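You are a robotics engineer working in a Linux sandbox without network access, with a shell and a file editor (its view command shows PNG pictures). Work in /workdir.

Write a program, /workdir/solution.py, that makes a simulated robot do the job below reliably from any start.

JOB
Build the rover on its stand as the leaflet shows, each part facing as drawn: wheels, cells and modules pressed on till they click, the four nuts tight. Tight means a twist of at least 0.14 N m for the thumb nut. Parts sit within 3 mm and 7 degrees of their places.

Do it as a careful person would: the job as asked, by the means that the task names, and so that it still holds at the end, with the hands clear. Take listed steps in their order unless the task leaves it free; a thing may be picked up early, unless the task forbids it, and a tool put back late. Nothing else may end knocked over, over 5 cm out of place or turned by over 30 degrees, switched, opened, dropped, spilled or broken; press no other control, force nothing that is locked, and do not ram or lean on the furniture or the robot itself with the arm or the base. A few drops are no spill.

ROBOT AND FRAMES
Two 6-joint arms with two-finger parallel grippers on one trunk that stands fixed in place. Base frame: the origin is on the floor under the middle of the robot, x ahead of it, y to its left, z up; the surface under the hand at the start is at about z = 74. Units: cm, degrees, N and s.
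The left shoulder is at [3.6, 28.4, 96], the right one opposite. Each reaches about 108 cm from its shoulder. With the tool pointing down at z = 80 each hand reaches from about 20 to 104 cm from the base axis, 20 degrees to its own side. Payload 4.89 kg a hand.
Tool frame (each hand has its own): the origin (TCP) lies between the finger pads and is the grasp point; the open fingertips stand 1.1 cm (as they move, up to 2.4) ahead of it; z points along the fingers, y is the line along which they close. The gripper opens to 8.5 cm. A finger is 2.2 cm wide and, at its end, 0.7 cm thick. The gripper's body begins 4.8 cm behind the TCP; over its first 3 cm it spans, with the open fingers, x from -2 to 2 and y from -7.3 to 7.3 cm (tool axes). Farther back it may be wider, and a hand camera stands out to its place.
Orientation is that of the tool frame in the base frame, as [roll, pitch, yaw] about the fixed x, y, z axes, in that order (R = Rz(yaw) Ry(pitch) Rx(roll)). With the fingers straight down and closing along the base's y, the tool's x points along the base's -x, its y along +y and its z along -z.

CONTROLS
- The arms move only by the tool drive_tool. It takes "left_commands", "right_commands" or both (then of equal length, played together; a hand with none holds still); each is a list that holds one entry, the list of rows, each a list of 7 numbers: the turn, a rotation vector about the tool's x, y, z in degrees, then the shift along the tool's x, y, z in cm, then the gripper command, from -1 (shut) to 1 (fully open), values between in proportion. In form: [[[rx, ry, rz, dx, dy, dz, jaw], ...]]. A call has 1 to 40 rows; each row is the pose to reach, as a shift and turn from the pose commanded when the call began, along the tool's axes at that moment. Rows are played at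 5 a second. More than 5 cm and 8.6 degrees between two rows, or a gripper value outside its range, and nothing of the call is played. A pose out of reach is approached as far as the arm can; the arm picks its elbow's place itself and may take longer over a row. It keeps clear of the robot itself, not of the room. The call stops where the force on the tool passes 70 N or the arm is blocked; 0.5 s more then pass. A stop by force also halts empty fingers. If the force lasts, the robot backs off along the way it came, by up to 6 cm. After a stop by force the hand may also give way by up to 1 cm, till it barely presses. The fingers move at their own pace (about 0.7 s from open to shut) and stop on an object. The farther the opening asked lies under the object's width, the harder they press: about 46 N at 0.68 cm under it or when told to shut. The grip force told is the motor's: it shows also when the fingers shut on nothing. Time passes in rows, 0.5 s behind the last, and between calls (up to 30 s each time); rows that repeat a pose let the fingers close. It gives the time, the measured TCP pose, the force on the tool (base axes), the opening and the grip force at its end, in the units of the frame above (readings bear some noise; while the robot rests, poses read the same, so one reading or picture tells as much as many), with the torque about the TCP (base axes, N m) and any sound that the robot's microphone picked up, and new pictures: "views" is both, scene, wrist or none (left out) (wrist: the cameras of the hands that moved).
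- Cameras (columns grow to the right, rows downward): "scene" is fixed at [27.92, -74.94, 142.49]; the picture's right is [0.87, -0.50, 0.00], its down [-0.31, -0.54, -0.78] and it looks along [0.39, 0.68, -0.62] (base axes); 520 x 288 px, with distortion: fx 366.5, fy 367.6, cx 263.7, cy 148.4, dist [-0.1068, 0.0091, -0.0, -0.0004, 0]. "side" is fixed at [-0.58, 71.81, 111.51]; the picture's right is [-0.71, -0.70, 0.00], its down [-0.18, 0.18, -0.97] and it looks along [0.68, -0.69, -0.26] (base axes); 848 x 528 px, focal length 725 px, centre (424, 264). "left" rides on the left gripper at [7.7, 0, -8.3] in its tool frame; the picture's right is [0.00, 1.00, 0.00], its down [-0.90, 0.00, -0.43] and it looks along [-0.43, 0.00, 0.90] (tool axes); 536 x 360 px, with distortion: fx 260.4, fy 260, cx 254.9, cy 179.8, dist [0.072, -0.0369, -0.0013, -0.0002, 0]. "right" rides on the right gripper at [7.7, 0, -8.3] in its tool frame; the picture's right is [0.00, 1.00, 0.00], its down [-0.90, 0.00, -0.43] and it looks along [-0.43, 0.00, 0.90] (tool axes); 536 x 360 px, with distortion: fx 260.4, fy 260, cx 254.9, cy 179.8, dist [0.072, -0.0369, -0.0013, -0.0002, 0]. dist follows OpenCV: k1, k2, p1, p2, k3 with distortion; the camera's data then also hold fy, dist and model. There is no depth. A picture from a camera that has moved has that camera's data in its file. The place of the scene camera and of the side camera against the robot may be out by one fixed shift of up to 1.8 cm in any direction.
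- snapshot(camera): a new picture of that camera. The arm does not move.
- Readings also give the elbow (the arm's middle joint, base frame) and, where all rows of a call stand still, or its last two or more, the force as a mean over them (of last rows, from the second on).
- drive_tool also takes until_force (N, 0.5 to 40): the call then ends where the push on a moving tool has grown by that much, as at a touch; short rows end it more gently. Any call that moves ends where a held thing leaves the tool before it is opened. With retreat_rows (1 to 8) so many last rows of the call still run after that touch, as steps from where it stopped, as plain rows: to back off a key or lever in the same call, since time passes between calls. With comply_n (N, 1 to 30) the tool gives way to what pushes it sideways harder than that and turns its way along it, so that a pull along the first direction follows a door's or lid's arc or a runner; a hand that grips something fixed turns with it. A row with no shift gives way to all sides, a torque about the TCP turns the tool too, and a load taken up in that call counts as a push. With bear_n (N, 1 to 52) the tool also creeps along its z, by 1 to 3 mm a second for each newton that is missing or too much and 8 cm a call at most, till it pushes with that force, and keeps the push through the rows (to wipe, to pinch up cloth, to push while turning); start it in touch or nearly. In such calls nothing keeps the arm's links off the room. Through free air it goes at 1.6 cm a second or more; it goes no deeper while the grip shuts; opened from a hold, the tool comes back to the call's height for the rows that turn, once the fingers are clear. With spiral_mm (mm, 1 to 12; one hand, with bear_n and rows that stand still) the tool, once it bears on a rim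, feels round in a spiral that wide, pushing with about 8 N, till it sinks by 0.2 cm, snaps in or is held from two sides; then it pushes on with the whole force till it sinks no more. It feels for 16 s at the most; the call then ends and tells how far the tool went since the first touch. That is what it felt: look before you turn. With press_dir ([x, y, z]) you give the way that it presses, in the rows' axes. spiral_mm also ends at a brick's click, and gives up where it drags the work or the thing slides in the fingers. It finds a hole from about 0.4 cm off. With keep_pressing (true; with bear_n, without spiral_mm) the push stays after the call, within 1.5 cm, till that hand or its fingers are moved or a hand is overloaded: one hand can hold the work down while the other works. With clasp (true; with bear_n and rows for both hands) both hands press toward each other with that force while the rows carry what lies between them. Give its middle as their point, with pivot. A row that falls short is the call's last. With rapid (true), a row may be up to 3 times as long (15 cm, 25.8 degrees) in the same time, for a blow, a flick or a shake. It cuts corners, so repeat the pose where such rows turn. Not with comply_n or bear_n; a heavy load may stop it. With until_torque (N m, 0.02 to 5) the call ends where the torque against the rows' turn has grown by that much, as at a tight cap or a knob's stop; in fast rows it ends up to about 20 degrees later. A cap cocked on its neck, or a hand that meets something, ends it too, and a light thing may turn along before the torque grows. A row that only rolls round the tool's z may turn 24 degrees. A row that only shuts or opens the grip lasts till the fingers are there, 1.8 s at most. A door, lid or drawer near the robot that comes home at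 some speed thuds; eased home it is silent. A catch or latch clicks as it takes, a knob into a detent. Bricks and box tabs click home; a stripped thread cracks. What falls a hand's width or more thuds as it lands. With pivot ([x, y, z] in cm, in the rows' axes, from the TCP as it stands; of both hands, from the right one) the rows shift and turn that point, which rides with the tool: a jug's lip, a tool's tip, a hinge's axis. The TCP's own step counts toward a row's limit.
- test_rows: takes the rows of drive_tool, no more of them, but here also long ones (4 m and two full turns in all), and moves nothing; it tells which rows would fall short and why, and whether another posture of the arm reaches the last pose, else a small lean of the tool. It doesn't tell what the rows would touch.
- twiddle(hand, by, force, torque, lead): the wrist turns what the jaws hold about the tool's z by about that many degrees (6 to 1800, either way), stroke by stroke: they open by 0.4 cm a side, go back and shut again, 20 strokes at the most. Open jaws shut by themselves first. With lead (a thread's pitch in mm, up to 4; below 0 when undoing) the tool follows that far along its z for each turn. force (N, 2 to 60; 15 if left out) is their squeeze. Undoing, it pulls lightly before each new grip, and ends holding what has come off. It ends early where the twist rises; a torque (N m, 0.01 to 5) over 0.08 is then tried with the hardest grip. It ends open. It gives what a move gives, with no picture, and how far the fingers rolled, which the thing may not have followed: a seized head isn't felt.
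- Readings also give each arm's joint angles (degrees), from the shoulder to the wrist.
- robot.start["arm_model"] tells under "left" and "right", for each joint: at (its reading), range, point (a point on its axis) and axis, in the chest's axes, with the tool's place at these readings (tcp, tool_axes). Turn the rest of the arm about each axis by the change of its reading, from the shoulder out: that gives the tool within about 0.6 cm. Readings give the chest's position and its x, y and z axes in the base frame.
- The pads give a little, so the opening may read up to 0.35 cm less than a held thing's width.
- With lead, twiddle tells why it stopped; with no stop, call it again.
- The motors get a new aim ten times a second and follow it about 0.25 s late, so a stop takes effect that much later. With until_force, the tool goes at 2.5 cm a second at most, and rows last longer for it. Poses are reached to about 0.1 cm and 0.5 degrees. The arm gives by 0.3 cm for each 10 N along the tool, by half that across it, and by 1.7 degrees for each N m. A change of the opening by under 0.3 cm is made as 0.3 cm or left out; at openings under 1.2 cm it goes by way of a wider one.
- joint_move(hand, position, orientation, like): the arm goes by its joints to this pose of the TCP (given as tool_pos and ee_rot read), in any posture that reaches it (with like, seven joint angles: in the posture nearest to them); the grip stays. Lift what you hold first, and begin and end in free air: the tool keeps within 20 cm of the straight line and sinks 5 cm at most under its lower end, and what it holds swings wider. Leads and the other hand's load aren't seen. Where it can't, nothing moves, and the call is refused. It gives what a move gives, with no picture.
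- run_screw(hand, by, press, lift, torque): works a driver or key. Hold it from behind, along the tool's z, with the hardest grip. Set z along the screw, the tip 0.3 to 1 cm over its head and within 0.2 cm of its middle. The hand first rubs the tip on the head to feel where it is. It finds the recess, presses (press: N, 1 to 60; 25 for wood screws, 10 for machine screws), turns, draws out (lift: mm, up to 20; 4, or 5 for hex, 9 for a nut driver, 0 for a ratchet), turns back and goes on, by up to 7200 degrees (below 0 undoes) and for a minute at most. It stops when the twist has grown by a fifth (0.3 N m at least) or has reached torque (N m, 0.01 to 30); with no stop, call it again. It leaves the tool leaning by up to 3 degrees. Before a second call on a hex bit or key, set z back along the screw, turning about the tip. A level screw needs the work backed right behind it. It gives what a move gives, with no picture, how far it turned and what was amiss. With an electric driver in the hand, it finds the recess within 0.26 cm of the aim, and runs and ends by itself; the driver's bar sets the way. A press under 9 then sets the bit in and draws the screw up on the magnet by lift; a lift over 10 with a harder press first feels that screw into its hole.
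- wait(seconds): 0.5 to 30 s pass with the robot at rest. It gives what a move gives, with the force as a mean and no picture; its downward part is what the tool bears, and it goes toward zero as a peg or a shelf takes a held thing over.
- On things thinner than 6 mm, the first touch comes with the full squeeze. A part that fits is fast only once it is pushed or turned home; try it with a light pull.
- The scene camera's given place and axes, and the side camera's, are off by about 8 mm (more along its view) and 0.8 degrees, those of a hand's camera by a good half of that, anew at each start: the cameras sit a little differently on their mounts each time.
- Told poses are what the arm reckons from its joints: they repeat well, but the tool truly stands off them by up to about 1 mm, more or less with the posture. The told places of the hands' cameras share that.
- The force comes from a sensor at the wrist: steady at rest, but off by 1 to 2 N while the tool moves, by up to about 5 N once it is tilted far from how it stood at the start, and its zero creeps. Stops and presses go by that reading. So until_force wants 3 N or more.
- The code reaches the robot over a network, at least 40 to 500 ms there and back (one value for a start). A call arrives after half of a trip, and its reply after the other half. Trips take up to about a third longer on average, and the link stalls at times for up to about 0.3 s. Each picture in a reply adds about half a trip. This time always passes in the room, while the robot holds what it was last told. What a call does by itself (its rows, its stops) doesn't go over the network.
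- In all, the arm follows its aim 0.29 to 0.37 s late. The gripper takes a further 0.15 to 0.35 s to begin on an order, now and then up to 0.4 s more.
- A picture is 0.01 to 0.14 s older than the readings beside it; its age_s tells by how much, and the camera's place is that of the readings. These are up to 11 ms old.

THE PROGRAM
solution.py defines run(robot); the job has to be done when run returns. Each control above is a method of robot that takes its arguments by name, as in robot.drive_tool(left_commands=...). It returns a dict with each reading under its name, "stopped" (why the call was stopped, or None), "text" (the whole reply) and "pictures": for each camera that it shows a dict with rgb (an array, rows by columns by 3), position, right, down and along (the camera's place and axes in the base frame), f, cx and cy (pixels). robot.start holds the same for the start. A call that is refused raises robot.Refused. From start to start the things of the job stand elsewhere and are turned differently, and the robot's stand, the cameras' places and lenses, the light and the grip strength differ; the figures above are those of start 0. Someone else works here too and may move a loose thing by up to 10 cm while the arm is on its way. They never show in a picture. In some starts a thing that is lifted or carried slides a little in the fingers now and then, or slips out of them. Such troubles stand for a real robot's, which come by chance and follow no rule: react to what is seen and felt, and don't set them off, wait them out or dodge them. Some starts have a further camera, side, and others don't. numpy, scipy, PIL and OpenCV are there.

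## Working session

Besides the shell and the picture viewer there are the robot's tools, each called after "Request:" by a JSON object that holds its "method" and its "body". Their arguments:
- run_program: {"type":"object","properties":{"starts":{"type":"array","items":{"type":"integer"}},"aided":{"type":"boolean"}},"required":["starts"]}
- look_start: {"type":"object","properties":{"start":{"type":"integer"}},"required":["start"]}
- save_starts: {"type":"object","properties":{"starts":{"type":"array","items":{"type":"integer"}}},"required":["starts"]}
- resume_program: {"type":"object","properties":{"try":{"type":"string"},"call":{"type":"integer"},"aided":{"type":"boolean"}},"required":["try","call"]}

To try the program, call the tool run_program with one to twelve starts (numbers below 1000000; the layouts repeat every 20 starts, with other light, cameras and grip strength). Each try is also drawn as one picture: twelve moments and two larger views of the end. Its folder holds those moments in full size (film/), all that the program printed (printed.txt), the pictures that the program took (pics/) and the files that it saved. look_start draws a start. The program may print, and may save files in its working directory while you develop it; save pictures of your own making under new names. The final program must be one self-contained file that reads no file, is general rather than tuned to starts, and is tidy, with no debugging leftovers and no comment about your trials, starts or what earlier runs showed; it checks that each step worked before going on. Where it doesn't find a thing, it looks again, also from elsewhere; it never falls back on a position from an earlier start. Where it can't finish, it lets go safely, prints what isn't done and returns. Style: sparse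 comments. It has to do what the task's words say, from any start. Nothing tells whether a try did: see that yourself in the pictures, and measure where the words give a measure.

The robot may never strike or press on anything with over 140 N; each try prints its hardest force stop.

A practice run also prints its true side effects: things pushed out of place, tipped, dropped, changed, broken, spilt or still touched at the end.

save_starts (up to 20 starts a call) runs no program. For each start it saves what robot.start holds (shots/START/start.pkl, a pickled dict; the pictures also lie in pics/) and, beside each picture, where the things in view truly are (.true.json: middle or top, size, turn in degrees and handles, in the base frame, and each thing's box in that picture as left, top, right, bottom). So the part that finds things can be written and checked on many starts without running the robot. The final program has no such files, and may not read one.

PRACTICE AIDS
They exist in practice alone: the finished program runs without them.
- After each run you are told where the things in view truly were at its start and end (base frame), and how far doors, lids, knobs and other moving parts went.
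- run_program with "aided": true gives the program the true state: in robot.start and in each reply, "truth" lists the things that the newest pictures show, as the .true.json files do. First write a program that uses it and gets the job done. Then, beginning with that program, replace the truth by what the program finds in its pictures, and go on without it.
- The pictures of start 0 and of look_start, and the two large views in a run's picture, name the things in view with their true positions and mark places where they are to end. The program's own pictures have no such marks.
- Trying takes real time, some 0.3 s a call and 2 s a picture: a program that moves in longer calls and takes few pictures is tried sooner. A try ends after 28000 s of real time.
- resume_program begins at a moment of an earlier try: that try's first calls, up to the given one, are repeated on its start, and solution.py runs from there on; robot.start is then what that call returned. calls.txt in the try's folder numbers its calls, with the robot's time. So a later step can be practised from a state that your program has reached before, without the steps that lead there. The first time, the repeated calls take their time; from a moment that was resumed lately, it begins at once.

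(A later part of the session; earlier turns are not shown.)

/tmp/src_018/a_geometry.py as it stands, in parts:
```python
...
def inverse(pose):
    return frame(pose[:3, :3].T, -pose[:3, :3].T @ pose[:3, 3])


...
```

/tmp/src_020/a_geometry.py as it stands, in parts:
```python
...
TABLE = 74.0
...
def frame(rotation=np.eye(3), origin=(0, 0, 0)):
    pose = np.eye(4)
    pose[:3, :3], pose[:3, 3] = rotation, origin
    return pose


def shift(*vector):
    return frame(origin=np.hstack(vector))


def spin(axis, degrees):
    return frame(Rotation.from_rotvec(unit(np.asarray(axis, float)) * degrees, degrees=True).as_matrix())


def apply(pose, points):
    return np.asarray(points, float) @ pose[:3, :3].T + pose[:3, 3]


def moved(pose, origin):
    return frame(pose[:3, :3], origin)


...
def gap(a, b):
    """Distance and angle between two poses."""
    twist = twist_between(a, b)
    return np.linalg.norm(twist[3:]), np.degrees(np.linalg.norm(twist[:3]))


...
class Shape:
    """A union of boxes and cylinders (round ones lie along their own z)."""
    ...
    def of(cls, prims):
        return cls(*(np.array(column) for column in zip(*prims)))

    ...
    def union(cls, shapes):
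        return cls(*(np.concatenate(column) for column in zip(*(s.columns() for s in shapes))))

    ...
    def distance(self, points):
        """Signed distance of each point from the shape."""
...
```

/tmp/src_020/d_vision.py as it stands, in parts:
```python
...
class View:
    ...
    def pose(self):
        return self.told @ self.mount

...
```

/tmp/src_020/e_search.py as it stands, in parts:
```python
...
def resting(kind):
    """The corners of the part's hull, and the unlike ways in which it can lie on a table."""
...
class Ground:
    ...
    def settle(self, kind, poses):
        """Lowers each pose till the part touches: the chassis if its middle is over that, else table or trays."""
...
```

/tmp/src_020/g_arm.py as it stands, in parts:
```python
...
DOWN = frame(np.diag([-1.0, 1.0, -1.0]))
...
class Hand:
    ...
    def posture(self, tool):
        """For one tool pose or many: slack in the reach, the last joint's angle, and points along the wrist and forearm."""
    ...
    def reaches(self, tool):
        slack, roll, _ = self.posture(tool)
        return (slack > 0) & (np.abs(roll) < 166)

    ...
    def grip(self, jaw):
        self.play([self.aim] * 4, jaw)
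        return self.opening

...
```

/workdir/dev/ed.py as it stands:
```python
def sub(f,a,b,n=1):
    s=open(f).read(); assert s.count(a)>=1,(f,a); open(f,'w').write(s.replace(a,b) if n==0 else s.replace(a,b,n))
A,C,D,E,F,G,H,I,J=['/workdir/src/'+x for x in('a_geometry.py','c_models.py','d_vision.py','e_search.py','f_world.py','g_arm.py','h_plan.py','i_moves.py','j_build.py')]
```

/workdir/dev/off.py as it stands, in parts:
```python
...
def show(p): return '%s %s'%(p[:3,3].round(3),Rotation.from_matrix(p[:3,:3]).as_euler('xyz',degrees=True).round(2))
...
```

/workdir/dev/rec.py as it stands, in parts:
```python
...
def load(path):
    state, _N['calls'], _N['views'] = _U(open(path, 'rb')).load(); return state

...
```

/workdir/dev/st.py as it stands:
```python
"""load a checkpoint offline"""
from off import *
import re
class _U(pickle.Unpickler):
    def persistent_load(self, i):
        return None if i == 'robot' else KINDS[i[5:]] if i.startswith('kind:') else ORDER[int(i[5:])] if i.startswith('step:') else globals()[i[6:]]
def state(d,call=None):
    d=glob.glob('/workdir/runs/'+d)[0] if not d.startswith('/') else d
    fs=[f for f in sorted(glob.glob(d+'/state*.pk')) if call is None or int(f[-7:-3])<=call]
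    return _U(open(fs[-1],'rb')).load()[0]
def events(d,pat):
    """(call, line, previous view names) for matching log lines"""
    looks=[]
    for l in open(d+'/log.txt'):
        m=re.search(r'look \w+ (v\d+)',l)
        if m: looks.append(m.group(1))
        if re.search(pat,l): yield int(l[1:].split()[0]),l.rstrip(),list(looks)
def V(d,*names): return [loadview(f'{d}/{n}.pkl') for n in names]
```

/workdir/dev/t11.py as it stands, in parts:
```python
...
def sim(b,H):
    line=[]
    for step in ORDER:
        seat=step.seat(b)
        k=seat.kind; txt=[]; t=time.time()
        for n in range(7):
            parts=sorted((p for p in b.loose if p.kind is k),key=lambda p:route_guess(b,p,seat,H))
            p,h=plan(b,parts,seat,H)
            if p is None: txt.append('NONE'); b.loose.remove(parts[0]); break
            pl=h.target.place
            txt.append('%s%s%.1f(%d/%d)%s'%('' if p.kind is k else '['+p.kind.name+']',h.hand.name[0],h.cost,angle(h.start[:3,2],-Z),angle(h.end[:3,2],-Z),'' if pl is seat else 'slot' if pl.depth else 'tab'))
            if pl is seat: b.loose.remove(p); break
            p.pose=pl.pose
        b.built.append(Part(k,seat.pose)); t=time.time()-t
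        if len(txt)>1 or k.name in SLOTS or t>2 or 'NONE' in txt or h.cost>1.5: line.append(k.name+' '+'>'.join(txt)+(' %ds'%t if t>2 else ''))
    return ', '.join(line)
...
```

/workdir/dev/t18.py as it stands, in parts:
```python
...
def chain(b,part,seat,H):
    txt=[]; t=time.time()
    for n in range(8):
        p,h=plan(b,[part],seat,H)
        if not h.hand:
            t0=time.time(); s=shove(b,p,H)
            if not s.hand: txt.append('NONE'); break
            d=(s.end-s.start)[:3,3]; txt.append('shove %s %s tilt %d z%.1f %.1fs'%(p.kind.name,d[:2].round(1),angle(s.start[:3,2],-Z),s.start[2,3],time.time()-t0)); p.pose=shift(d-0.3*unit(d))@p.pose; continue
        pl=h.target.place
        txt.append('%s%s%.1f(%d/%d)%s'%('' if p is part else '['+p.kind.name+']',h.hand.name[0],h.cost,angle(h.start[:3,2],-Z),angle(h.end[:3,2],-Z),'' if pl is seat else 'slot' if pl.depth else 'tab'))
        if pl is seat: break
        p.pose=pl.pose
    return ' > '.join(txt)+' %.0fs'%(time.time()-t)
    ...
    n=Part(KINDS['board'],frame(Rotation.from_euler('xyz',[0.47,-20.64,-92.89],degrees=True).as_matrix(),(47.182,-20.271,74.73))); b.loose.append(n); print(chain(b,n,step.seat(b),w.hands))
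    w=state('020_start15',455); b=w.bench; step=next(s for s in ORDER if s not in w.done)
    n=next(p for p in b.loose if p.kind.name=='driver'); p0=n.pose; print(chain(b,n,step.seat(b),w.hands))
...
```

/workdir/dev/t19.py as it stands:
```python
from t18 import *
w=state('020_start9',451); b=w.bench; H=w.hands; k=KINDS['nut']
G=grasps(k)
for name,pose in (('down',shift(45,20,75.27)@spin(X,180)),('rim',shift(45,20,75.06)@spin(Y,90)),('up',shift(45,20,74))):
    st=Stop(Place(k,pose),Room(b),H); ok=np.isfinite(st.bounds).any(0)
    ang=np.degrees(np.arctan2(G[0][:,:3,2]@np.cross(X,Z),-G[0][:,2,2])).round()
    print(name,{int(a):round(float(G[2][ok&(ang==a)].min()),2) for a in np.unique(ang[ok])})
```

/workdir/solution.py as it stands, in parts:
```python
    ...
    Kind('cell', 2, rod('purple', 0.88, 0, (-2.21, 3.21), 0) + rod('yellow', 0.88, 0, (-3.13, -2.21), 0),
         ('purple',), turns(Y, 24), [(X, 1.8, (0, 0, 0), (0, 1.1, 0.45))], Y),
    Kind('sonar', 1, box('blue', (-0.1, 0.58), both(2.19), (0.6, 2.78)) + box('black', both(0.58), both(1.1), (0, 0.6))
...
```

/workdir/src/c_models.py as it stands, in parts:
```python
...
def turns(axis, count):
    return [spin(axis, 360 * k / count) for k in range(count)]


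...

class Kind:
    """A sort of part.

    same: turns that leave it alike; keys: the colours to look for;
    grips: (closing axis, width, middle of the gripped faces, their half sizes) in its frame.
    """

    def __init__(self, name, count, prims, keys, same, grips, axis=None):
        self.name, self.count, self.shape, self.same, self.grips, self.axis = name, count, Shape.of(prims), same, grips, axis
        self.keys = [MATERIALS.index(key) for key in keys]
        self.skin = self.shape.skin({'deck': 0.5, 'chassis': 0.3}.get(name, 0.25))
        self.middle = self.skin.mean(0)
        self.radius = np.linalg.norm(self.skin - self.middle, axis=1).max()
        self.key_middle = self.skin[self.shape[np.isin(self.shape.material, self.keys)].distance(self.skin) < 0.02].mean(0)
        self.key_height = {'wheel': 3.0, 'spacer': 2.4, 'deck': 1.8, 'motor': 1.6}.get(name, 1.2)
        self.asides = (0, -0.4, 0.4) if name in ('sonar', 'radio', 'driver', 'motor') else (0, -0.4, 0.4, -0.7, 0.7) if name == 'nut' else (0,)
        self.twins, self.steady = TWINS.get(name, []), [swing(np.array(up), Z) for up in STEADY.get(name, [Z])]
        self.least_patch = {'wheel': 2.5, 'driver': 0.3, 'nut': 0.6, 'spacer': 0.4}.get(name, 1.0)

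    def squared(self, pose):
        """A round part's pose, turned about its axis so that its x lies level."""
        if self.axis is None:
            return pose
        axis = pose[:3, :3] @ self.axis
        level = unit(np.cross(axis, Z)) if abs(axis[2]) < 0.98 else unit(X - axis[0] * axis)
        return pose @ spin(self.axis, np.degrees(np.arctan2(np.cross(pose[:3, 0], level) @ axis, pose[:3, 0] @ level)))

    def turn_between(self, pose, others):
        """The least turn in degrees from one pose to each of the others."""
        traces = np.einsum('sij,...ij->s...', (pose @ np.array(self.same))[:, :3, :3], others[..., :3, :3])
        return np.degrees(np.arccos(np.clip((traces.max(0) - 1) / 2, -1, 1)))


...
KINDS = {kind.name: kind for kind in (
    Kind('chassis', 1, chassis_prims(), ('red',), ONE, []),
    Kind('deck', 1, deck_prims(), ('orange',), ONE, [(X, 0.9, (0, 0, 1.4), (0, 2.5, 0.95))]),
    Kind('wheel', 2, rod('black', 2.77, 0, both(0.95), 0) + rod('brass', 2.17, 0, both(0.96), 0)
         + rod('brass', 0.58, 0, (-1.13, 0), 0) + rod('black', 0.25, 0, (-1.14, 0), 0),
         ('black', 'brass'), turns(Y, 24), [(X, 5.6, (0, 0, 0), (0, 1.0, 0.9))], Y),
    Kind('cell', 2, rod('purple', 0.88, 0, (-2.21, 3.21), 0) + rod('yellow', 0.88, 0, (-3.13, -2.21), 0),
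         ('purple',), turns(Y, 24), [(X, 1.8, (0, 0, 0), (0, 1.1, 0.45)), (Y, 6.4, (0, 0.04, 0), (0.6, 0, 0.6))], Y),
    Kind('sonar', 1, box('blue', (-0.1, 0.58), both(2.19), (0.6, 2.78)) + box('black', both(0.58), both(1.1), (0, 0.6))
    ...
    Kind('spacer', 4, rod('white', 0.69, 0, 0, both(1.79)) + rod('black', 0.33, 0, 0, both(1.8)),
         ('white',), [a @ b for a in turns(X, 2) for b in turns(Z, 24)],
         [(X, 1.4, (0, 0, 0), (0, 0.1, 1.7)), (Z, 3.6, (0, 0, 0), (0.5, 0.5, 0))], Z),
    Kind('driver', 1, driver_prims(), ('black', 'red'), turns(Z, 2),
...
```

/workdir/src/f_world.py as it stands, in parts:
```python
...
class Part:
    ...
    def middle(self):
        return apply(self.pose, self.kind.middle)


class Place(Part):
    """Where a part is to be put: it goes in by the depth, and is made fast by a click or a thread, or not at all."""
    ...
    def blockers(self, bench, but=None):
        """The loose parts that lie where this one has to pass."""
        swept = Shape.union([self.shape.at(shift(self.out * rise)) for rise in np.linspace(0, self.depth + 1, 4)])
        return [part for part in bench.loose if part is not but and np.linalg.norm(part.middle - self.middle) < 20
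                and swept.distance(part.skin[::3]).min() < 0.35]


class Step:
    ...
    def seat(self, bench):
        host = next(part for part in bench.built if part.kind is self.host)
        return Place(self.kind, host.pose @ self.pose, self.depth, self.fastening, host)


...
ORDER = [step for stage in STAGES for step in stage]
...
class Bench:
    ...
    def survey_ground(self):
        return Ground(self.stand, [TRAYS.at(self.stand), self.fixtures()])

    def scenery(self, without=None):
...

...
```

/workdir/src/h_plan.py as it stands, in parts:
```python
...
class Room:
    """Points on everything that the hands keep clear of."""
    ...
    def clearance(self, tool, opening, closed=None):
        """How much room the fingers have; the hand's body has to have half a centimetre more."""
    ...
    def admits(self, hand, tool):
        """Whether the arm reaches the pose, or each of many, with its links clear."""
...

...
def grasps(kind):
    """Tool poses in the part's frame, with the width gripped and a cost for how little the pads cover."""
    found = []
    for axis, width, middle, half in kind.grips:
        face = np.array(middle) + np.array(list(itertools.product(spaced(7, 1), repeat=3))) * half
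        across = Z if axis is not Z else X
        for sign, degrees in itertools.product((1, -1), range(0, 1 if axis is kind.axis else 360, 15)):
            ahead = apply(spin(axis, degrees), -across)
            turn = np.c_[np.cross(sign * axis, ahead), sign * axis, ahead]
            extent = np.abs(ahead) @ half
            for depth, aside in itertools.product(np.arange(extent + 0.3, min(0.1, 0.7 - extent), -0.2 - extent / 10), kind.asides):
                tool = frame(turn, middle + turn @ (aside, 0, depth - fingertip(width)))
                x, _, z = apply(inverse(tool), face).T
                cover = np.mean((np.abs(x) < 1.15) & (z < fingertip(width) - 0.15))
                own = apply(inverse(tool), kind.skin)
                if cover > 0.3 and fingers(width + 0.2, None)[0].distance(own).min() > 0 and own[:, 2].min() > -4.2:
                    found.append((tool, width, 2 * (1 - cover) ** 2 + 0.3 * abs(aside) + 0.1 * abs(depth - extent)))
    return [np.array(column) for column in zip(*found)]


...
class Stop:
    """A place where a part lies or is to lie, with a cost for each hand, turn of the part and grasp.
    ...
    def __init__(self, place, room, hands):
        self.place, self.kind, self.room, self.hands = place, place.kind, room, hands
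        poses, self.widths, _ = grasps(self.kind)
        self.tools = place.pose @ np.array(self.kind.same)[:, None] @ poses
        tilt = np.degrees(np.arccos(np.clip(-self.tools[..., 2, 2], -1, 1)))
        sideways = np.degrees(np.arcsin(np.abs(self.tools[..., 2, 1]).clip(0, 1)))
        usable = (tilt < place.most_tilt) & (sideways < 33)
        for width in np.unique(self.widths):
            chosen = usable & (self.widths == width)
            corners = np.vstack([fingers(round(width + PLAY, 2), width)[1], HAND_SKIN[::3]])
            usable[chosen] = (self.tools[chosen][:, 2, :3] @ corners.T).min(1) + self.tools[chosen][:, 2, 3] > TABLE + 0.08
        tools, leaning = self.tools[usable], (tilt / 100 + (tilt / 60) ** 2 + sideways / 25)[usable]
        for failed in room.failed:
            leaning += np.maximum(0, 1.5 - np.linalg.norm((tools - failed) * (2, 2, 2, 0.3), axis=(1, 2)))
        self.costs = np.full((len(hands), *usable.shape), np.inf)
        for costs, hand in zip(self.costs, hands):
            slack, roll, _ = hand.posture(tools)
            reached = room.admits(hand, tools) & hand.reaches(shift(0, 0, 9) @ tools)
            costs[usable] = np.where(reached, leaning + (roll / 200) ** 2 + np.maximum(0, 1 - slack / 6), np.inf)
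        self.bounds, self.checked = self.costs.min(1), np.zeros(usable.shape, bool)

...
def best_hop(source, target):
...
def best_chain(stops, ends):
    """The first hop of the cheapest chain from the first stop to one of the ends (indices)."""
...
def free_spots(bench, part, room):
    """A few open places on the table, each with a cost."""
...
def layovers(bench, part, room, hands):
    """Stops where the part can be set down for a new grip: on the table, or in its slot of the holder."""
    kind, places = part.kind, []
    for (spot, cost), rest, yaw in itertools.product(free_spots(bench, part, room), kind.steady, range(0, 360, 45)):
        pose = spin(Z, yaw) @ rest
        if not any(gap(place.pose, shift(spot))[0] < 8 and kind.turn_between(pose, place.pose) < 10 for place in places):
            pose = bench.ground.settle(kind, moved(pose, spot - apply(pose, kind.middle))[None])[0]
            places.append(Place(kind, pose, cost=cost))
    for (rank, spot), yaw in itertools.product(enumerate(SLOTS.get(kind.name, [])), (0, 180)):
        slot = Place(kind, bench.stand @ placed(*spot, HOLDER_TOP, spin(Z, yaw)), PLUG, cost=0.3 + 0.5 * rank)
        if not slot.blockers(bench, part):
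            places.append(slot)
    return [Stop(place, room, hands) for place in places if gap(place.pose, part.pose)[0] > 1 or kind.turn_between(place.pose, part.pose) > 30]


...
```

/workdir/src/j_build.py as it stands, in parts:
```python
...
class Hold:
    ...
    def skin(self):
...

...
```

```bash
cd /workdir/dev; python3 - <<'E'
from ed import *
sub(C,"(0, -0.4, 0.4, -0.7, 0.7) if name == 'nut'","(0, -0.45, 0.45, -0.85, 0.85) if name == 'nut'")
sub(H,"""            for depth, aside in itertools.product(np.arange(extent + 0.3, min(0.1, 0.7 - extent), -0.2 - extent / 10), kind.asides):
""","""            for depth, aside in itertools.product(np.arange(min(0.15, 0.8 - extent), extent + 0.35, 0.2 + extent / 10), kind.asides):
""")
E
OMP_NUM_THREADS=1 python3 t19.py; sed -i "s/    w=state('020_start15',455); b=w.bench; step=next(s for s in ORDER if s not in w.done)/&; b.loose+=[p for p in state('020_start15',42).bench.loose if p.kind.name=='driver']/" t18.py; OMP_NUM_THREADS=1 python3 t18.py; sed -i 's/if p is None: txt/if not h.hand: txt/' t11.py; OMP_NUM_THREADS=1 python3 -c "
import pickle; print(sorted(pickle.load(open('gt.pkl','rb'))))"
```

```text
down {-180: 0.68, -165: 0.69, -150: 0.81, -135: 0.76, -120: 0.76, 120: 0.76, 135: 0.85, 150: 0.81, 165: 0.69}
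rim {-135: 0.16, -120: 0.01, -105: 0.01, -90: 0.02, -75: 0.01, -60: 0.01, -45: 0.16, -30: 0.15, 30: 0.15, 45: 0.16, 60: 0.01, 75: 0.01, 90: 0.02, 105: 0.01, 120: 0.01, 135: 0.16}
up {-60: 0.3, -45: 0.28, -30: 0.21, -15: 0.11, 0: 0.02, 15: 0.11, 30: 0.21, 45: 0.28, 60: 0.3}
{'deck': 52, 'wheel': 264, 'cell': 232, 'sonar': 624, 'radio': 700, 'board': 448, 'motor': 1324, 'nut': 700, 'spacer': 238, 'driver': 1288}
NONE 1s
shove board [-1.8  6.6] tilt 0 z76.8 0.3s > l0.4(5/15) 0s
shove driver [-5.3  0. ] tilt 0 z76.8 0.3s > l2.4(24/24)tab > r3.1(20/59)tab > r0.2(0/0) 4s
shove driver [-4.3  0. ] tilt 0 z76.8 0.4s > l0.7(9/9)tab > l0.5(5/5)tab > l0.6(5/5)tab > l0.6(5/5)tab > l0.6(5/5)tab > l0.6(5/5)tab > l0.6(5/5)tab 5s
[]
[0, 1, 2, 3, 7, 9, 12, 13, 16, 19]
```

```bash
cd /workdir/dev; python3 - <<'E'
from ed import *
sub(H,"""            for depth, aside in itertools.product(np.arange(min(0.15, 0.8 - extent), extent + 0.35, 0.2 + extent / 10), kind.asides):
""","""            depths = [*np.arange(extent + 0.3, min(0.1, 0.7 - extent), -0.2 - extent / 10), *[0.17] * (kind.name == 'nut')]
            for depth, aside in itertools.product(depths, kind.asides):
""")
E
OMP_NUM_THREADS=1 python3 t19.py; cat >> t19.py <<'E'
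n=Part(k,shift(48.54,2.18,75.27)@spin(X,180)); b.loose.append(n); room=Room(b,[n]); step=next(s for s in ORDER if s not in w.done)
src=Stop(Place(k,n.pose),room,H); tg=Stop(step.seat(b),room,H); L=layovers(b,n,room,H)
print(best_hop(src,src).cost,best_hop(tg,tg).cost)
for l in L: print(show(l.place.pose),[round(best_hop(a,c).cost,1) for a,c in((src,l),(l,L[0]),(l,tg))])
print(best_chain([src,tg]+L,[1]).cost)
E
OMP_NUM_THREADS=1 python3 t19.py | tail -40
```

```text
down {-180: 0.39, -165: 0.52, -150: 0.52, -135: 0.57, -120: 0.64, 120: 0.64, 135: 0.57, 150: 0.52, 165: 0.52}
rim {-135: 0.14, -120: 0.01, -105: 0.01, -90: 0.03, -75: 0.01, -60: 0.01, -45: 0.14, -30: 0.14, 30: 0.14, 45: 0.14, 60: 0.01, 75: 0.01, 90: 0.03, 105: 0.01, 120: 0.01, 135: 0.14}
up {-60: 0.29, -45: 0.28, -30: 0.27, -15: 0.15, 0: 0.05, 15: 0.15, 30: 0.27, 45: 0.28, 60: 0.29}
rim {-135: 0.14, -120: 0.01, -105: 0.01, -90: 0.03, -75: 0.01, -60: 0.01, -45: 0.14, -30: 0.14, 30: 0.14, 45: 0.14, 60: 0.01, 75: 0.01, 90: 0.03, 105: 0.01, 120: 0.01, 135: 0.14}
up {-60: 0.29, -45: 0.28, -30: 0.27, -15: 0.15, 0: 0.05, 15: 0.15, 30: 0.27, 45: 0.28, 60: 0.29}
0.7953491444359696 0.39322365972397966
[51.028  9.47  74.01 ] [0. 0. 0.] [inf, np.float64(0.4), np.float64(0.4)]
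[51.66   9.47  75.048] [  0. -90.   0.] [inf, np.float64(4.4), inf]
[51.473  9.916 75.048] [ 45. -90.   0.] [inf, np.float64(4.4), inf]
[51.026 10.099 75.048] [ 90. -90.   0.] [inf, inf, inf]
[50.58   9.913 75.048] [135. -90.   0.] [inf, inf, inf]
[50.397  9.466 75.048] [180. -90.   0.] [inf, inf, inf]
[50.583  9.02  75.048] [-135.  -90.    0.] [inf, np.float64(4.8), inf]
[51.03   8.836 75.048] [-90. -90.   0.] [inf, np.float64(4.5), inf]
[51.476  9.022 75.048] [-45. -90.   0.] [inf, np.float64(4.4), inf]
[ 51.02 -13.03  74.01] [0. 0. 0.] [inf, np.float64(0.4), np.float64(0.4)]
[ 51.652 -13.03   75.048] [  0. -90.   0.] [inf, np.float64(4.4), inf]
[ 51.465 -12.584  75.048] [ 45. -90.   0.] [inf, np.float64(4.4), inf]
[ 51.018 -12.401  75.048] [ 90. -90.   0.] [inf, np.float64(4.6), inf]
[ 50.572 -12.587  75.048] [135. -90.   0.] [inf, np.float64(4.9), inf]
[ 50.389 -13.034  75.048] [180. -90.   0.] [inf, inf, inf]
[ 50.575 -13.48   75.048] [-135.  -90.    0.] [inf, inf, inf]
[ 51.022 -13.664  75.048] [-90. -90.   0.] [inf, inf, inf]
[ 51.468 -13.478  75.048] [-45. -90.   0.] [inf, np.float64(4.4), inf]
[51.036 30.47  74.01 ] [0. 0. 0.] [inf, np.float64(0.4), np.float64(0.4)]
[51.667 30.47  75.048] [  0. -90.   0.] [inf, np.float64(4.4), inf]
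[51.481 30.916 75.048] [ 45. -90.   0.] [inf, np.float64(4.4), inf]
[51.034 31.099 75.048] [ 90. -90.   0.] [inf, np.float64(4.5), inf]
[50.588 30.913 75.048] [135. -90.   0.] [inf, np.float64(4.6), inf]
[50.404 30.466 75.048] [180. -90.   0.] [inf, inf, inf]
[50.591 30.02  75.048] [-135.  -90.    0.] [inf, np.float64(4.9), inf]
[51.038 29.836 75.048] [-90. -90.   0.] [inf, np.float64(4.7), inf]
[51.484 30.022 75.048] [-45. -90.   0.] [inf, np.float64(4.5), inf]
[75.029 12.461 74.01 ] [0. 0. 0.] [inf, np.float64(0.4), np.float64(0.4)]
[75.661 12.461 75.048] [  0. -90.   0.] [inf, np.float64(4.4), inf]
[75.475 12.907 75.048] [ 45. -90.   0.] [inf, inf, inf]
[75.027 13.091 75.048] [ 90. -90.   0.] [inf, inf, inf]
[74.581 12.904 75.048] [135. -90.   0.] [inf, inf, inf]
[74.398 12.457 75.048] [180. -90.   0.] [inf, inf, inf]
[74.584 12.011 75.048] [-135.  -90.    0.] [inf, np.float64(4.8), inf]
[75.031 11.827 75.048] [-90. -90.   0.] [inf, np.float64(4.6), inf]
[75.477 12.014 75.048] [-45. -90.   0.] [inf, np.float64(4.4), inf]
inf<sys>:0: UserWarning: Gimbal lock detected. Setting third angle to zero since it is not possible to uniquely determine all angles.
```

```bash
cd /workdir/dev; python3 - <<'E'
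from ed import *
sub(H,"""            places.append(Place(kind, pose, cost=cost))
""","""            # A nut that is turned over is let go just above the table, as the slanting fingers reach below it.
            turned = kind.name == 'nut' and abs(pose[2, 2] - part.pose[2, 2]) > 0.5
            places.append(Place(kind, shift(0, 0, 0.4 * turned) @ pose, cost=cost))
""")
E
OMP_NUM_THREADS=1 python3 t18.py 2>&1 | head -2; sed -i 's/        p.pose=pl.pose/        p.pose=pl.pose if pl.depth else b.ground.settle(p.kind,pl.pose[None].copy())[0]/' t18.py;  OMP_NUM_THREADS=1 python3 t18.py
```

```text
{'deck': 56, 'wheel': 280, 'cell': 260, 'sonar': 688, 'radio': 756, 'board': 488, 'motor': 1396, 'nut': 932, 'spacer': 258, 'driver': 1348}
r3.7(59/30)tab > l2.4(59/30)tab > l0.3(0/0) 7s
{'deck': 56, 'wheel': 280, 'cell': 260, 'sonar': 688, 'radio': 756, 'board': 488, 'motor': 1396, 'nut': 932, 'spacer': 258, 'driver': 1348}
r3.7(59/30)tab > l3.1(59/30)tab > r0.4(0/0) 8s
shove board [-1.8  6.6] tilt 0 z76.8 0.3s > l0.4(5/15) 0s
shove driver [-5.3  0. ] tilt 0 z76.8 0.3s > l2.5(24/24)tab > l3.0(20/59)tab > l0.4(0/0) 3s
shove driver [-4.3  0. ] tilt 0 z76.8 0.4s > l0.6(5/5)tab > l0.5(5/5)tab > l0.5(5/5)tab > l0.5(5/5)tab > l0.5(5/5)tab > l0.5(5/5)tab > l0.5(5/5)tab 5s
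[]
```

```bash
cd /workdir/dev; cat > t20.py <<'E'
from t18 import *
from multiprocessing import Pool
import warnings; warnings.simplefilter('ignore')
def one(seed):
    r=np.random.default_rng(seed); s=r.choice([8,10,11,12,13,14]); w=state('020_start%d'%s,45); b=w.bench; H=w.hands
    i=r.integers(len(ORDER)); step=ORDER[i]; k=step.kind
    if k.name=='deck': return None
    for st in ORDER[:i]:
        seat=st.seat(b); b.built.append(Part(st.kind,seat.pose)); b.loose.remove(next(p for p in b.loose if p.kind is st.kind))
    b.ground=b.survey_ground(); part=next(p for p in b.loose if p.kind is k)
    others=Shape.union(b.scenery(part)); rests=resting(k)[1]
    want=r.choice(['near','near','aboard'])
    for _ in range(3000):
        pose=spin(Z,r.uniform(0,360))@rests[r.integers(len(rests))]
        xy=r.uniform((-16,-30),(16,30))
        pose=moved(pose,apply(b.stand,(*xy,0))-apply(pose,k.middle)); sk=apply(pose,k.skin)
        if want=='near':
            pose=shift(0,0,TABLE-sk[:,2].min())@pose; d=others.distance(apply(pose,k.skin[::2])).min()
            if 0<d<0.6: break
        else:
            pose=b.ground.settle(k,pose[None])[0]; sk=apply(pose,k.skin); d=others.distance(sk)
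            low=sk[d<0.12]
            if sk[:,2].min()>TABLE+2.3 and d.min()>-0.08 and len(low)>3:
                m=apply(pose,k.middle)[:2]
                try:
                    if ConvexHull(low[:,:2]-m,qhull_options='QJ').equations[:,2].max()<0.1: break
                except Exception: pass
    else: return None
    part.pose=k.squared(pose); rel=inverse(b.stand)@part.pose
    try: txt=chain(b,part,step.seat(b),H)
    except Exception as e:
        import traceback; txt='ERR '+traceback.format_exc()
    return seed,s,i,k.name,want,apply(rel,k.middle).round(1),rel[2,:3].round(1),txt
if __name__=='__main__':
    R=[x for x in Pool(2).map(one,range(int(sys.argv[1]),int(sys.argv[2])),2) if x]
    for want in('near','aboard'):
        Q=[x for x in R if x[4]==want]; bad=[x for x in Q if 'NONE' in x[-1] or 'ERR' in x[-1] or x[-1].count('>')>5]
        print(want,len(Q),'shoved',sum('shove' in x[-1] for x in Q),'bad',len(bad))
        for x in bad: print('  ',*x[:4],*x[5:7],x[-1][:200])
E
time OMP_NUM_THREADS=1 timeout 560 python3 t20.py 0 240
```

```text
near 114 shoved 24 bad 43
   0 14 12 nut [-6.1 -0.9  1. ] [ 0. -1. -0.] NONE 17s
   8 13 6 spacer [ -8.3 -14.6   0.7] [ 0. -1.  0.] shove spacer [ 0.  -2.8] tilt 0 z76.7 0.3s > NONE 4s
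   14 8 15 board [12.5  3.1  2.1] [ 1.  -0.   0.1] shove board [0.  6.8] tilt 0 z76.8 2.2s > NONE 4s
   18 14 7 spacer [5.5 7.5 1.8] [0. 0. 1.] NONE 21s
   27 8 13 nut [8.6 6.1 1. ] [ 0.  -0.7  0.7] NONE 19s
   31 12 17 sonar [-0.9 10.6  0.8] [-1. -0. -0.] shove sonar [-7.8  0. ] tilt 0 z76.7 0.2s > NONE 1s
   33 14 8 spacer [-15.3   1.6   0.6] [ 0. -1.  0.] shove spacer [-2.1  3.7] tilt 0 z76.7 0.3s > NONE 2s
   36 11 3 wheel [-5.5 -5.5  1.1] [0. 1. 0.] [nut]l0.6(11/0)tab > NONE 11s
   37 8 13 nut [ 4.2 -6.1  0.7] [ 0. -0. -1.] NONE 18s
   40 12 13 nut [-5.2  6.1  1. ] [ 0.  -0.7  0.7] NONE 20s
   43 12 12 nut [-7.6 -4.8  1.1] [-0. -1. -0.] NONE 18s
   46 12 17 sonar [-5.9 -4.4  0.8] [-1. -0.  0.] NONE 12s
   47 8 14 nut [-6.7 -4.5  1. ] [ 0.  -0.7  0.7] NONE 20s
   52 14 11 nut [5.6 4.4 0.6] [0. 0. 1.] NONE 19s
   56 11 13 nut [-9.8 -1.6  1.1] [-0. -1. -0.] NONE 15s
   66 14 17 sonar [-8.7 -2.5  0.7] [-1.  0. -0.] NONE 14s
   67 13 7 spacer [ -6.8 -11.7   0.7] [ 0. -1.  0.] shove spacer [-1.6 -6.1] tilt 24 z77.6 1.1s > NONE 5s
   70 12 7 spacer [ -6.2 -26.3   0.7] [ 0. -1.  0.] shove spacer [ 0.  -3.3] tilt 0 z76.7 0.2s > NONE 5s
   77 8 14 nut [8.3 6.2 1.1] [ 0. -1. -0.] NONE 18s
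   78 13 7 spacer [ 11.8 -16.    0.7] [ 0. -1. -0.] NONE 6s
   80 14 13 nut [3.  5.1 0.6] [0. 0. 1.] NONE 16s
   106 12 18 radio [-7.7 -4.9  1. ] [ 1. -0.  0.] NONE 15s
   110 12 17 sonar [11.  -1.9  2.3] [ 0.5 -0.8 -0.4] shove sonar [ 0.  -7.8] tilt 24 z77.1 13.2s > shove sonar [2.2 0.6] tilt 0 z76.8 0.6s > NONE 14s
   115 12 13 nut [-7.4  3.9  1. ] [ 0.  -0.7  0.7] NONE 20s
   117 8 16 driver [-4.5  0.8  0.9] [1. 0. 0.] NONE 9s
   118 11 17 sonar [ 3.3 19.5  2. ] [-0.  -0.7  0.8] shove sonar [2.8 0. ] tilt 0 z77.4 0.3s > NONE 1s
   119 11 18 radio [-8.7  7.   1.4] [-0.7  0.7 -0.4] shove radio [-6.3  0. ] tilt 50 z76.8 9.7s > NONE 10s
   127 12 1 motor [  9.7 -11.2   1.8] [-0.3 -1.   0. ] shove motor [4.8 0. ] tilt 0 z76.9 0.7s > NONE 5s
   137 11 16 driver [-10.2  -1.8   0.9] [-1.   0.   0.2] NONE 15s
   147 8 18 radio [ 3.2 17.1  1.5] [-0.7  0.7 -0.4] shove radio [ 3.7 -2.2] tilt 0 z76.8 0.3s > NONE 1s
   148 8 12 nut [ 5.5 -6.8  1. ] [ 0.  -0.7  0.7] NONE 17s
   159 14 15 board [10.6 -2.9  2.6] [ 0.  -1.   0.1] NONE 16s
   169 14 9 spacer [-4.  -7.2  1.8] [0. 0. 1.] NONE 15s
   178 12 14 nut [-6.2 -2.8  1.1] [-0. -1.  0.] NONE 20s
   194 14 16 driver [-1.6 -5.6  0.9] [1. 0. 0.] NONE 9s
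   195 10 0 motor [-6.4  6.4  1.1] [0. 1. 0.] NONE 8s
   202 10 6 spacer [-1.7 25.7  0.7] [ 0. -1.  0.] shove spacer [2.3 2.3] tilt 0 z77.0 0.4s > NONE 4s
   205 12 17 sonar [ 10.4 -10.5   2.2] [ 0.3 -1.   0. ] shove sonar [3.3 0. ] tilt 0 z76.8 0.6s > NONE 1s
   216 14 17 sonar [ 3.1 10.2  2.2] [-0. -1. -0.] shove sonar [5.3 0. ] tilt 0 z76.8 1.4s > NONE 2s
   214 8 1 motor [12.9 -1.9  1.6] [-0.2 -0.8 -0.6] shove motor [2.4 4.2] tilt 0 z76.8 1.0s > NONE 2s
   215 14 17 sonar [11.3  1.4  0.7] [-1.  0.  0.] shove sonar [0.  8.3] tilt 24 z77.0 11.4s > shove sonar [-0.6  2.2] tilt 0 z76.7 0.4s > NONE 12s
   222 11 7 spacer [-0.8  6.   0.7] [ 0. -1.  0.] NONE 7s
   233 8 1 motor [13.2  6.8  1.8] [-0.3 -1.   0. ] shove motor [0.  4.3] tilt 0 z76.9 0.5s > NONE 2s
aboard 66 shoved 10 bad 9
   57 8 12 nut [ 5.9 -4.5  7.2] [ 0. -0. -1.] shove nut [3.7 3.7] tilt 0 z83.2 0.1s > NONE 20s
   61 11 7 spacer [-8.4 -2.1  3.3] [ 0. -1. -0.] NONE 19s
   64 12 17 sonar [-2.6  3.3  8.8] [ 0.5  0.8 -0.3] shove sonar [-2.1  8. ] tilt 0 z83.9 0.5s > NONE 1s
   79 8 17 sonar [-5.   5.4  8.8] [ 0.5 -0.8 -0.4] shove sonar [-1.   3.7] tilt 0 z83.9 0.4s > NONE 1s
   98 11 17 sonar [ 1.2 -0.6  9.8] [ 0.5 -0.8 -0.4] NONE 0s
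   107 8 12 nut [ 7.5 -0.5  7.2] [ 0. -0. -1.] shove nut [2.3 0. ] tilt 24 z84.1 0.9s > NONE 21s
   143 14 7 spacer [-1.  -5.3  4.4] [0. 0. 1.] NONE 14s
   232 12 11 nut [-4.2  1.2  7.2] [-0. -0. -1.] shove nut [ 0.  -4.8] tilt 24 z84.1 0.4s > NONE 12s
   235 13 9 spacer [8.8 1.7 3.3] [-0. -1. -0.] shove spacer [3.8 0. ] tilt 0 z79.3 0.3s > NONE 18s
real	7m50.659s
user	15m29.838s
sys	0m2.637s
```

```bash
cd /workdir/dev; cat > t21.py <<'E'
import t20
from t20 import *
def dbg(b,part,seat,H):
    k=part.kind; room=Room(b,[part]); src=Stop(Place(k,part.pose),room,H); tg=Stop(seat,room,H); L=layovers(b,part,room,H)
    print('src',best_hop(src,src).cost,'tg',best_hop(tg,tg).cost,'direct',best_hop(src,tg).cost,'blockers',seat.blockers(b))
    ups=[l for l in L if best_hop(l,tg).cost<9]
    for l in L[:int(sys.argv[2])]: print(l.place.pose[:3,3].round(0),l.place.pose[2,:3].round(1),[round(float(best_hop(a,c).cost),1) for a,c in((src,l),(l,ups[0] if ups else l),(l,tg))])
    return ''
t20.chain=dbg
one(int(sys.argv[1]))
E
OMP_NUM_THREADS=1 python3 t21.py 78 10;  OMP_NUM_THREADS=1 python3 t21.py 233 26
```

```text
src inf tg 0.5087775098387397 direct inf blockers []
[79. 20. 76.] [0. 0. 1.] [inf, 0.1, 0.5]
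[79. 20. 75.] [1. 0. 0.] [inf, inf, inf]
[79. 20. 75.] [1. 0. 0.] [inf, inf, inf]
[79. 20. 75.] [1. 0. 0.] [inf, inf, inf]
[79. 20. 75.] [1. 0. 0.] [inf, inf, inf]
[79.  0. 76.] [0. 0. 1.] [inf, 0.1, 0.5]
[79.  0. 75.] [1. 0. 0.] [inf, inf, inf]
[79.  0. 75.] [1. 0. 0.] [inf, inf, inf]
[79.  0. 75.] [1. 0. 0.] [inf, inf, inf]
[79.  0. 75.] [1. 0. 0.] [inf, inf, inf]
src inf tg 1.006717120975183 direct inf blockers []
[82. 20. 75.] [0. 0. 1.] [inf, inf, inf]
[82. 21. 75.] [0. 0. 1.] [inf, inf, inf]
[82. 21. 75.] [0. 0. 1.] [inf, inf, inf]
[82. 21. 75.] [0. 0. 1.] [inf, inf, inf]
[81. 21. 75.] [0. 0. 1.] [inf, inf, inf]
[81. 21. 75.] [0. 0. 1.] [inf, inf, inf]
[81. 20. 75.] [0. 0. 1.] [inf, inf, inf]
[82. 20. 75.] [0. 0. 1.] [inf, inf, inf]
[81. 20. 75.] [ 0.  0. -1.] [inf, 0.2, 1.4]
[82. 20. 75.] [ 0.  0. -1.] [inf, 0.2, 1.2]
[82. 20. 75.] [ 0.  0. -1.] [inf, 0.4, 1.0]
[82. 21. 75.] [ 0.  0. -1.] [inf, 0.4, 0.8]
[82. 21. 75.] [ 0.  0. -1.] [inf, 0.6, 0.8]
[82. 21. 75.] [ 0.  0. -1.] [inf, 0.5, 0.9]
[81. 21. 75.] [ 0.  0. -1.] [inf, 0.3, 1.0]
[81. 21. 75.] [ 0.  0. -1.] [inf, 0.2, 1.3]
[82. 21. 75.] [0. 1. 0.] [inf, 3.9, inf]
[82. 21. 75.] [0. 1. 0.] [inf, 4.0, inf]
[82. 21. 75.] [0. 1. 0.] [inf, 4.0, inf]
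[81. 21. 75.] [0. 1. 0.] [inf, inf, inf]
[81. 21. 75.] [0. 1. 0.] [inf, 4.3, inf]
[81. 20. 75.] [0. 1. 0.] [inf, inf, inf]
[82. 20. 75.] [0. 1. 0.] [inf, inf, inf]
[82. 20. 75.] [0. 1. 0.] [inf, inf, inf]
[85. 43. 75.] [0. 0. 1.] [inf, inf, inf]
[85. 43. 75.] [0. 0. 1.] [inf, inf, inf]
```

```bash
cd /workdir/dev; cat > t19.py <<'E'
from t18 import *
w=state('020_start9',451); b=w.bench; H=w.hands; k=KINDS['spacer']
G=grasps(k); S={}
for name,pose in (('lying',shift(45,20,74.69)@spin(Y,90)),('up',shift(45,20,75.8))):
    st=S[name]=Stop(Place(k,pose),Room(b),H); ok=np.isfinite(st.bounds).any(0)&(G[1]<2)
    ang=np.degrees(np.arctan2(G[0][:,:3,2]@np.cross(X,Z),-G[0][:,2,2])).round()
    print(name,{int(a):round(float(G[2][ok&(ang==a)].min()),2) for a in np.unique(ang[ok])})
h=best_hop(S['lying'],S['up']); print(h.cost)
for s in (8,13):
    b=state('020_start%d'%s,45).bench; print(show(b.stand),b.leaflet.centre,b.rim)
E
OMP_NUM_THREADS=1 python3 t19.py; grep -h "plan spacer" ../runs/0{18,19,20}*/log.txt | awk '$7<75.2' | cut -c1-220 | head
```

```text
lying {-105: 0.42, -90: 0.19, -75: 0.42, 75: 0.42, 90: 0.19, 105: 0.42}
up {-180: 0.01, -165: 0.08, -150: 0.08, -135: 0.0, -120: 0.16, -60: 0.16, -45: 0.0, -30: 0.08, -15: 0.08, 0: 0.01, 15: 0.08, 30: 0.08, 45: 0.0, 60: 0.16, 120: 0.16, 135: 0.0, 150: 0.08, 165: 0.08}
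inf
[70.015  3.016 73.965] [-0.03  0.06  0.04] [[96.977 12.984 87.377]
 [97.646 12.983 74.136]] (array([ 48., -56.]), array([107.,  62.]))
[64.981  8.038 74.021] [ 0.04  0.02 -0.  ] [[95.568  7.571 87.452]
 [96.244  7.534 74.212]] (array([ 43., -51.]), array([96., 68.]))
[269 536s] plan spacer [ 76.418 -11.737  75.796] [-0.72 -1.19  0.01] right 0.54 [ 76.379 -11.713  77.673] [-179.28    1.19 -179.99] -> [73.511 -6.53  80.252] [-179.96    0.06 -178.84] seat
[273 543s] plan spacer [ 76.426 -11.686  75.792] [-0.  0. -0.] right 0.49 [ 76.426 -11.686  77.67 ] [-180.   -0. -165.] -> [73.511 -6.53  80.252] [-179.96    0.06 -178.84] seat
```

```bash
cd /workdir/dev; python3 - <<'E'
from ed import *
sub(C,"""        self.asides = (0, -0.4, 0.4) if name in ('sonar', 'radio', 'driver', 'motor') else (0, -0.45, 0.45, -0.85, 0.85) if name == 'nut' else (0,)
""","""        self.asides = [0] + [side * aside for aside in ASIDES.get(name, ()) for side in (-1, 1)]
""")
sub(C,"""

class Kind:""","""ASIDES = {'sonar': [0.4], 'radio': [0.4], 'driver': [0.4], 'motor': [0.4], 'nut': [0.45, 0.85], 'spacer': [0.7]}


class Kind:""")
sub(C,"[(X, 1.4, (0, 0, 0), (0, 0.1, 1.7)), (Z","[(X, 1.4, (0, 0, 0), (0, 0.1, 1.1)), (Z")
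E
sed -n '/^TWINS/,/^class Kind/p' ../src/c_models.py; OMP_NUM_THREADS=1 python3 t19.py; cat > t22.py <<'E'
import t20
from t20 import *
def dbg(b,part,seat,H):
    k=part.kind; room=Room(b,[part]); src=Stop(Place(k,part.pose),room,H)
    print(show(part.pose),np.isfinite(src.costs).sum((1,2)),[(p.kind.name,p.middle.round(1)) for p in b.loose if np.linalg.norm(p.middle-part.middle)<8])
    for h in H:
        t=moved(DOWN,part.middle+2*Z); print(h.posture(t)[:2],room.admits(h,t),room.clearance(t,2),h.reaches(shift(0,0,9)@t),h.posture(t)[2][:,0].max(),room.wall)
    return ''
t20.chain=dbg
one(int(sys.argv[1]))
E
OMP_NUM_THREADS=1 python3 t22.py 78;  OMP_NUM_THREADS=1 python3 t22.py 233
```

```text
TWINS = {'deck': [spin(Z, 180)], 'board': [spin(Z, 180)], 'motor': turns(X, 4)[1:], 'nut': [shift(0, 0, 1.64) @ spin(X, 180)]}
STEADY = {'wheel': [Y, -Y, Z], 'cell': [X], 'sonar': [X, -X], 'radio': [X, Z], 'motor': [Z, -Z, Y], 'nut': [Z, X], 'spacer': [Z, X],
          'driver': [(-0.985, 0, 0.17), Z, -Z]}
ASIDES = {'sonar': [0.4], 'radio': [0.4], 'driver': [0.4], 'motor': [0.4], 'nut': [0.45, 0.85], 'spacer': [0.7]}


class Kind:
lying {-150: 0.71, -135: 1.07, -120: 0.84, -105: 0.35, -90: 0.03, -75: 0.35, -60: 0.84, -45: 1.07, -30: 0.71, 30: 0.71, 45: 1.07, 60: 0.84, 75: 0.35, 90: 0.03, 105: 0.35, 120: 0.84, 135: 1.07, 150: 0.71}
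up {-180: 0.03, -165: 0.0, -150: 0.0, -135: 0.0, -120: 0.0, -60: 0.0, -45: 0.0, -30: 0.0, -15: 0.0, 0: 0.03, 15: 0.0, 30: 0.0, 45: 0.0, 60: 0.0, 120: 0.0, 135: 0.0, 150: 0.0, 165: 0.0}
3.5326382858473355
[70.015  3.016 73.965] [-0.03  0.06  0.04] [[96.977 12.984 87.377]
 [97.646 12.983 74.136]] (array([ 48., -56.]), array([107.,  62.]))
[64.981  8.038 74.021] [ 0.04  0.02 -0.  ] [[95.568  7.571 87.452]
 [96.244  7.534 74.212]] (array([ 43., -51.]), array([96., 68.]))
[76.779 -7.935 74.68 ] [-90.    -0.   -12.97] [140 172] [('board', array([ 76.9, -12.9,  75.7])), ('spacer', array([76.8, -7.9, 74.7]))]
(np.float64(4.961008270581928), np.float64(26.281036069349113)) True -0.3236196801323281 True 76.77917928245517 96.0
(np.float64(13.117229525898907), np.float64(15.92490840736778)) True -0.3236196801323281 True 76.77917928245517 96.0
[83.121  9.673 75.864] [ -90.     17.69 -126.18] [29 34] [('motor', array([83.2,  9.8, 75.8])), ('spacer', array([86.7, 11.2, 75.8]))]
(np.float64(7.8572934709787745), np.float64(13.465838521771758)) True 1.4151171814407206 True 83.19937798171026 107.0
(np.float64(-1.5206394012525948), np.float64(25.5801835804956)) False 1.4151171814407206 False 83.19937798171026 107.0
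```

```bash
cd /workdir/dev; python3 - <<'E'
from ed import *
sub(C,"[(X, 1.8, (0, 0, 0), (0, 1.1, 0.45)), (Y, 6.4, (0, 0.04, 0), (0.6, 0, 0.6))], Y),","[(X, 1.8, (0, 0, 0), (0, 1.1, 0.45))], Y),")
sub(C,"""         ('white',), [a @ b for a in turns(X, 2) for b in turns(Z, 24)],
         [(X, 1.4, (0, 0, 0), (0, 0.1, 1.1)), (Z, 3.6, (0, 0, 0), (0.5, 0.5, 0))], Z),""",
"""         ('white',), [a @ b for a in turns(X, 2) for b in turns(Z, 24)], [(X, 1.4, (0, 0, 0), (0, 0.1, 1.1))], Z),""")
sub(C,"""ASIDES = {""","""SPARE_GRIPS = {'cell': [(Y, 6.4, (0, 0.04, 0), (0.6, 0, 0.6))], 'spacer': [(Z, 3.6, (0, 0, 0), (0.5, 0.5, 0))],
               'nut': [(Z, 1.3, (0, 0, 0.63), (0.5, 0.5, 0))], 'motor': [(Z, 2.25, (-0.6, 0, 0), (1.1, 0.9, 0))],
               'sonar': [(X, 1.8, (-0.31, 0, 1.7), (0, 1.1, 0.7))], 'driver': [(Z, 2.3, (0, 0, 0.56), (0.2, 0.7, 0))],
               'wheel': [(Y, 2.1, (0, -0.08, 0), (1.0, 0, 1.0))]}
ASIDES = {""")
sub(C,"""    grips: (closing axis, width, middle of the gripped faces, their half sizes) in its frame.
""","""    grips: (closing axis, width, middle of the gripped faces, their half sizes) in its frame; spare ones serve only to shift it.
""")
sub(C,"""        self.name, self.count, self.shape, self.same, self.grips, self.axis = name, count, Shape.of(prims), same, grips, axis
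""","""        self.name, self.count, self.shape, self.same, self.axis = name, count, Shape.of(prims), same, axis
        self.grips, self.firm_widths = grips + SPARE_GRIPS.get(name, []), [grip[1] for grip in grips]
""")
sub(H,"""                    found.append((tool, width, 2 * (1 - cover) ** 2 + 0.3 * abs(aside) + 0.1 * abs(depth - extent)))
""","""                    cost = 2 * (1 - cover) ** 2 + 0.3 * abs(aside) + 0.1 * abs(depth - extent) + 2 * (width not in kind.firm_widths)
                    found.append((tool, width, cost))
""")
sub(H,"""        usable = (tilt < place.most_tilt) & (sideways < 33)
""","""        usable = (tilt < place.most_tilt) & (sideways < 33) & (np.isin(self.widths, self.kind.firm_widths) | (not place.depth))
""")
sub(H,"""itertools.product(free_spots(bench, part, room), kind.steady, range(0, 360, 45)):""","""itertools.product(free_spots(bench, part, room), [*kind.steady, moved(part.pose, 0)], range(0, 360, 45)):""")
sub(H,"""        if not any(gap(place.pose, shift(spot))[0] < 8 and kind.turn_between(pose, place.pose) < 10 for place in places):""",
"""        if not any(gap(place.pose, shift(spot))[0] < 8 and kind.turn_between(pose, place.pose) < 25 for place in places):""")
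E
grep -n "def moved" -A3 ../src/a_geometry.py; grep -n "def frame" -A5 ../src/a_geometry.py; sed -i "s/            if 0<d<0.6: break/            if 0<d<0.6 and (np.abs(xy)>(8.5,5)).any(): break/" t20.py; (time OMP_NUM_THREADS=1 timeout 3000 python3 t20.py 0 240) > t20.out 2>&1; cat t20.out
```

```text
48:def moved(pose, origin):
49-    return frame(pose[:3, :3], origin)
50-
51-
30:def frame(rotation=np.eye(3), origin=(0, 0, 0)):
31-    pose = np.eye(4)
32-    pose[:3, :3], pose[:3, 3] = rotation, origin
33-    return pose
34-
35-
near 114 shoved 18 bad 26
   18 14 7 spacer [5.5 7.5 1.8] [0. 0. 1.] NONE 20s
   27 8 13 nut [8.6 6.1 1. ] [ 0.  -0.7  0.7] NONE 19s
   31 12 17 sonar [-0.9 10.6  0.8] [-1. -0. -0.] shove sonar [-7.8  0. ] tilt 0 z76.7 0.2s > NONE 2s
   36 11 3 wheel [-5.5 -5.5  1.1] [0. 1. 0.] [nut]l0.6(11/0)tab > NONE 11s
   37 8 13 nut [ 4.2 -6.1  0.7] [ 0. -0. -1.] NONE 20s
   40 12 13 nut [-5.2  6.1  1. ] [ 0.  -0.7  0.7] NONE 20s
   46 12 17 sonar [ -9.2 -25.9   2.3] [ 0.5  0.8 -0.3] shove sonar [ 0.  -4.3] tilt 0 z76.8 0.2s > NONE 3s
   52 14 11 nut [ 5.8 -5.8  1. ] [-0. -1. -0.] NONE 20s
   56 11 13 nut [-9.8 -1.6  1.1] [-0. -1. -0.] NONE 16s
   66 14 17 sonar [-8.7 -2.5  0.7] [-1.  0. -0.] NONE 14s
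   77 8 14 nut [8.3 6.2 1.1] [ 0. -1. -0.] NONE 19s
   80 14 13 nut [3.  5.1 0.6] [0. 0. 1.] NONE 17s
   106 12 18 radio [-5.7 11.6  1.5] [-0.7  0.7 -0.4] shove radio [-2.2 -0.6] tilt 0 z76.8 0.4s > NONE 1s
   110 12 17 sonar [11.  -1.9  2.3] [ 0.5 -0.8 -0.4] shove sonar [ 0.  -7.8] tilt 24 z77.1 13.7s > shove sonar [2.2 0.6] tilt 0 z76.8 0.6s > NONE 18s
   118 11 17 sonar [ 3.3 19.5  2. ] [-0.  -0.7  0.8] shove sonar [2.8 0. ] tilt 0 z77.4 0.4s > NONE 3s
   119 11 18 radio [-8.7  7.   1.4] [-0.7  0.7 -0.4] shove radio [-6.3  0. ] tilt 50 z76.8 9.7s > NONE 10s
   137 11 16 driver [-10.2  -1.8   0.9] [-1.   0.   0.2] NONE 15s
   147 8 18 radio [ 3.2 17.1  1.5] [-0.7  0.7 -0.4] shove radio [ 3.7 -2.2] tilt 0 z76.8 0.3s > NONE 1s
   148 8 12 nut [ 5.5 -6.8  1. ] [ 0.  -0.7  0.7] NONE 17s
   169 14 9 spacer [-4.  -7.2  1.8] [0. 0. 1.] NONE 17s
   194 14 16 driver [-1.6 -5.6  0.9] [1. 0. 0.] NONE 9s
   205 12 17 sonar [ 10.4 -10.5   2.2] [ 0.3 -1.   0. ] shove sonar [3.3 0. ] tilt 0 z76.8 0.6s > NONE 3s
   216 14 17 sonar [ 3.1 10.2  2.2] [-0. -1. -0.] shove sonar [5.3 0. ] tilt 0 z76.8 1.4s > NONE 5s
   214 8 1 motor [12.9 -1.9  1.6] [-0.2 -0.8 -0.6] shove motor [2.4 4.2] tilt 0 z76.8 0.9s > NONE 2s
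   215 14 17 sonar [11.3  1.4  0.7] [-1.  0.  0.] shove sonar [0.  8.3] tilt 24 z77.0 11.3s > shove sonar [-0.6  2.2] tilt 0 z76.7 0.3s > NONE 12s
   222 11 7 spacer [-0.8  6.   0.7] [ 0. -1.  0.] NONE 9s
aboard 66 shoved 3 bad 5
   61 11 7 spacer [-8.4 -2.1  3.3] [ 0. -1. -0.] NONE 19s
   64 12 17 sonar [-2.6  3.3  8.8] [ 0.5  0.8 -0.3] shove sonar [-2.1  8. ] tilt 0 z83.9 0.5s > NONE 3s
   79 8 17 sonar [-5.   5.4  8.8] [ 0.5 -0.8 -0.4] shove sonar [-1.   3.7] tilt 0 z83.9 0.4s > NONE 3s
   98 11 17 sonar [ 1.2 -0.6  9.8] [ 0.5 -0.8 -0.4] NONE 1s
   143 14 7 spacer [-1.  -5.3  4.4] [0. 0. 1.] NONE 15s

real	6m49.819s
user	13m23.853s
sys	0m4.250s
```

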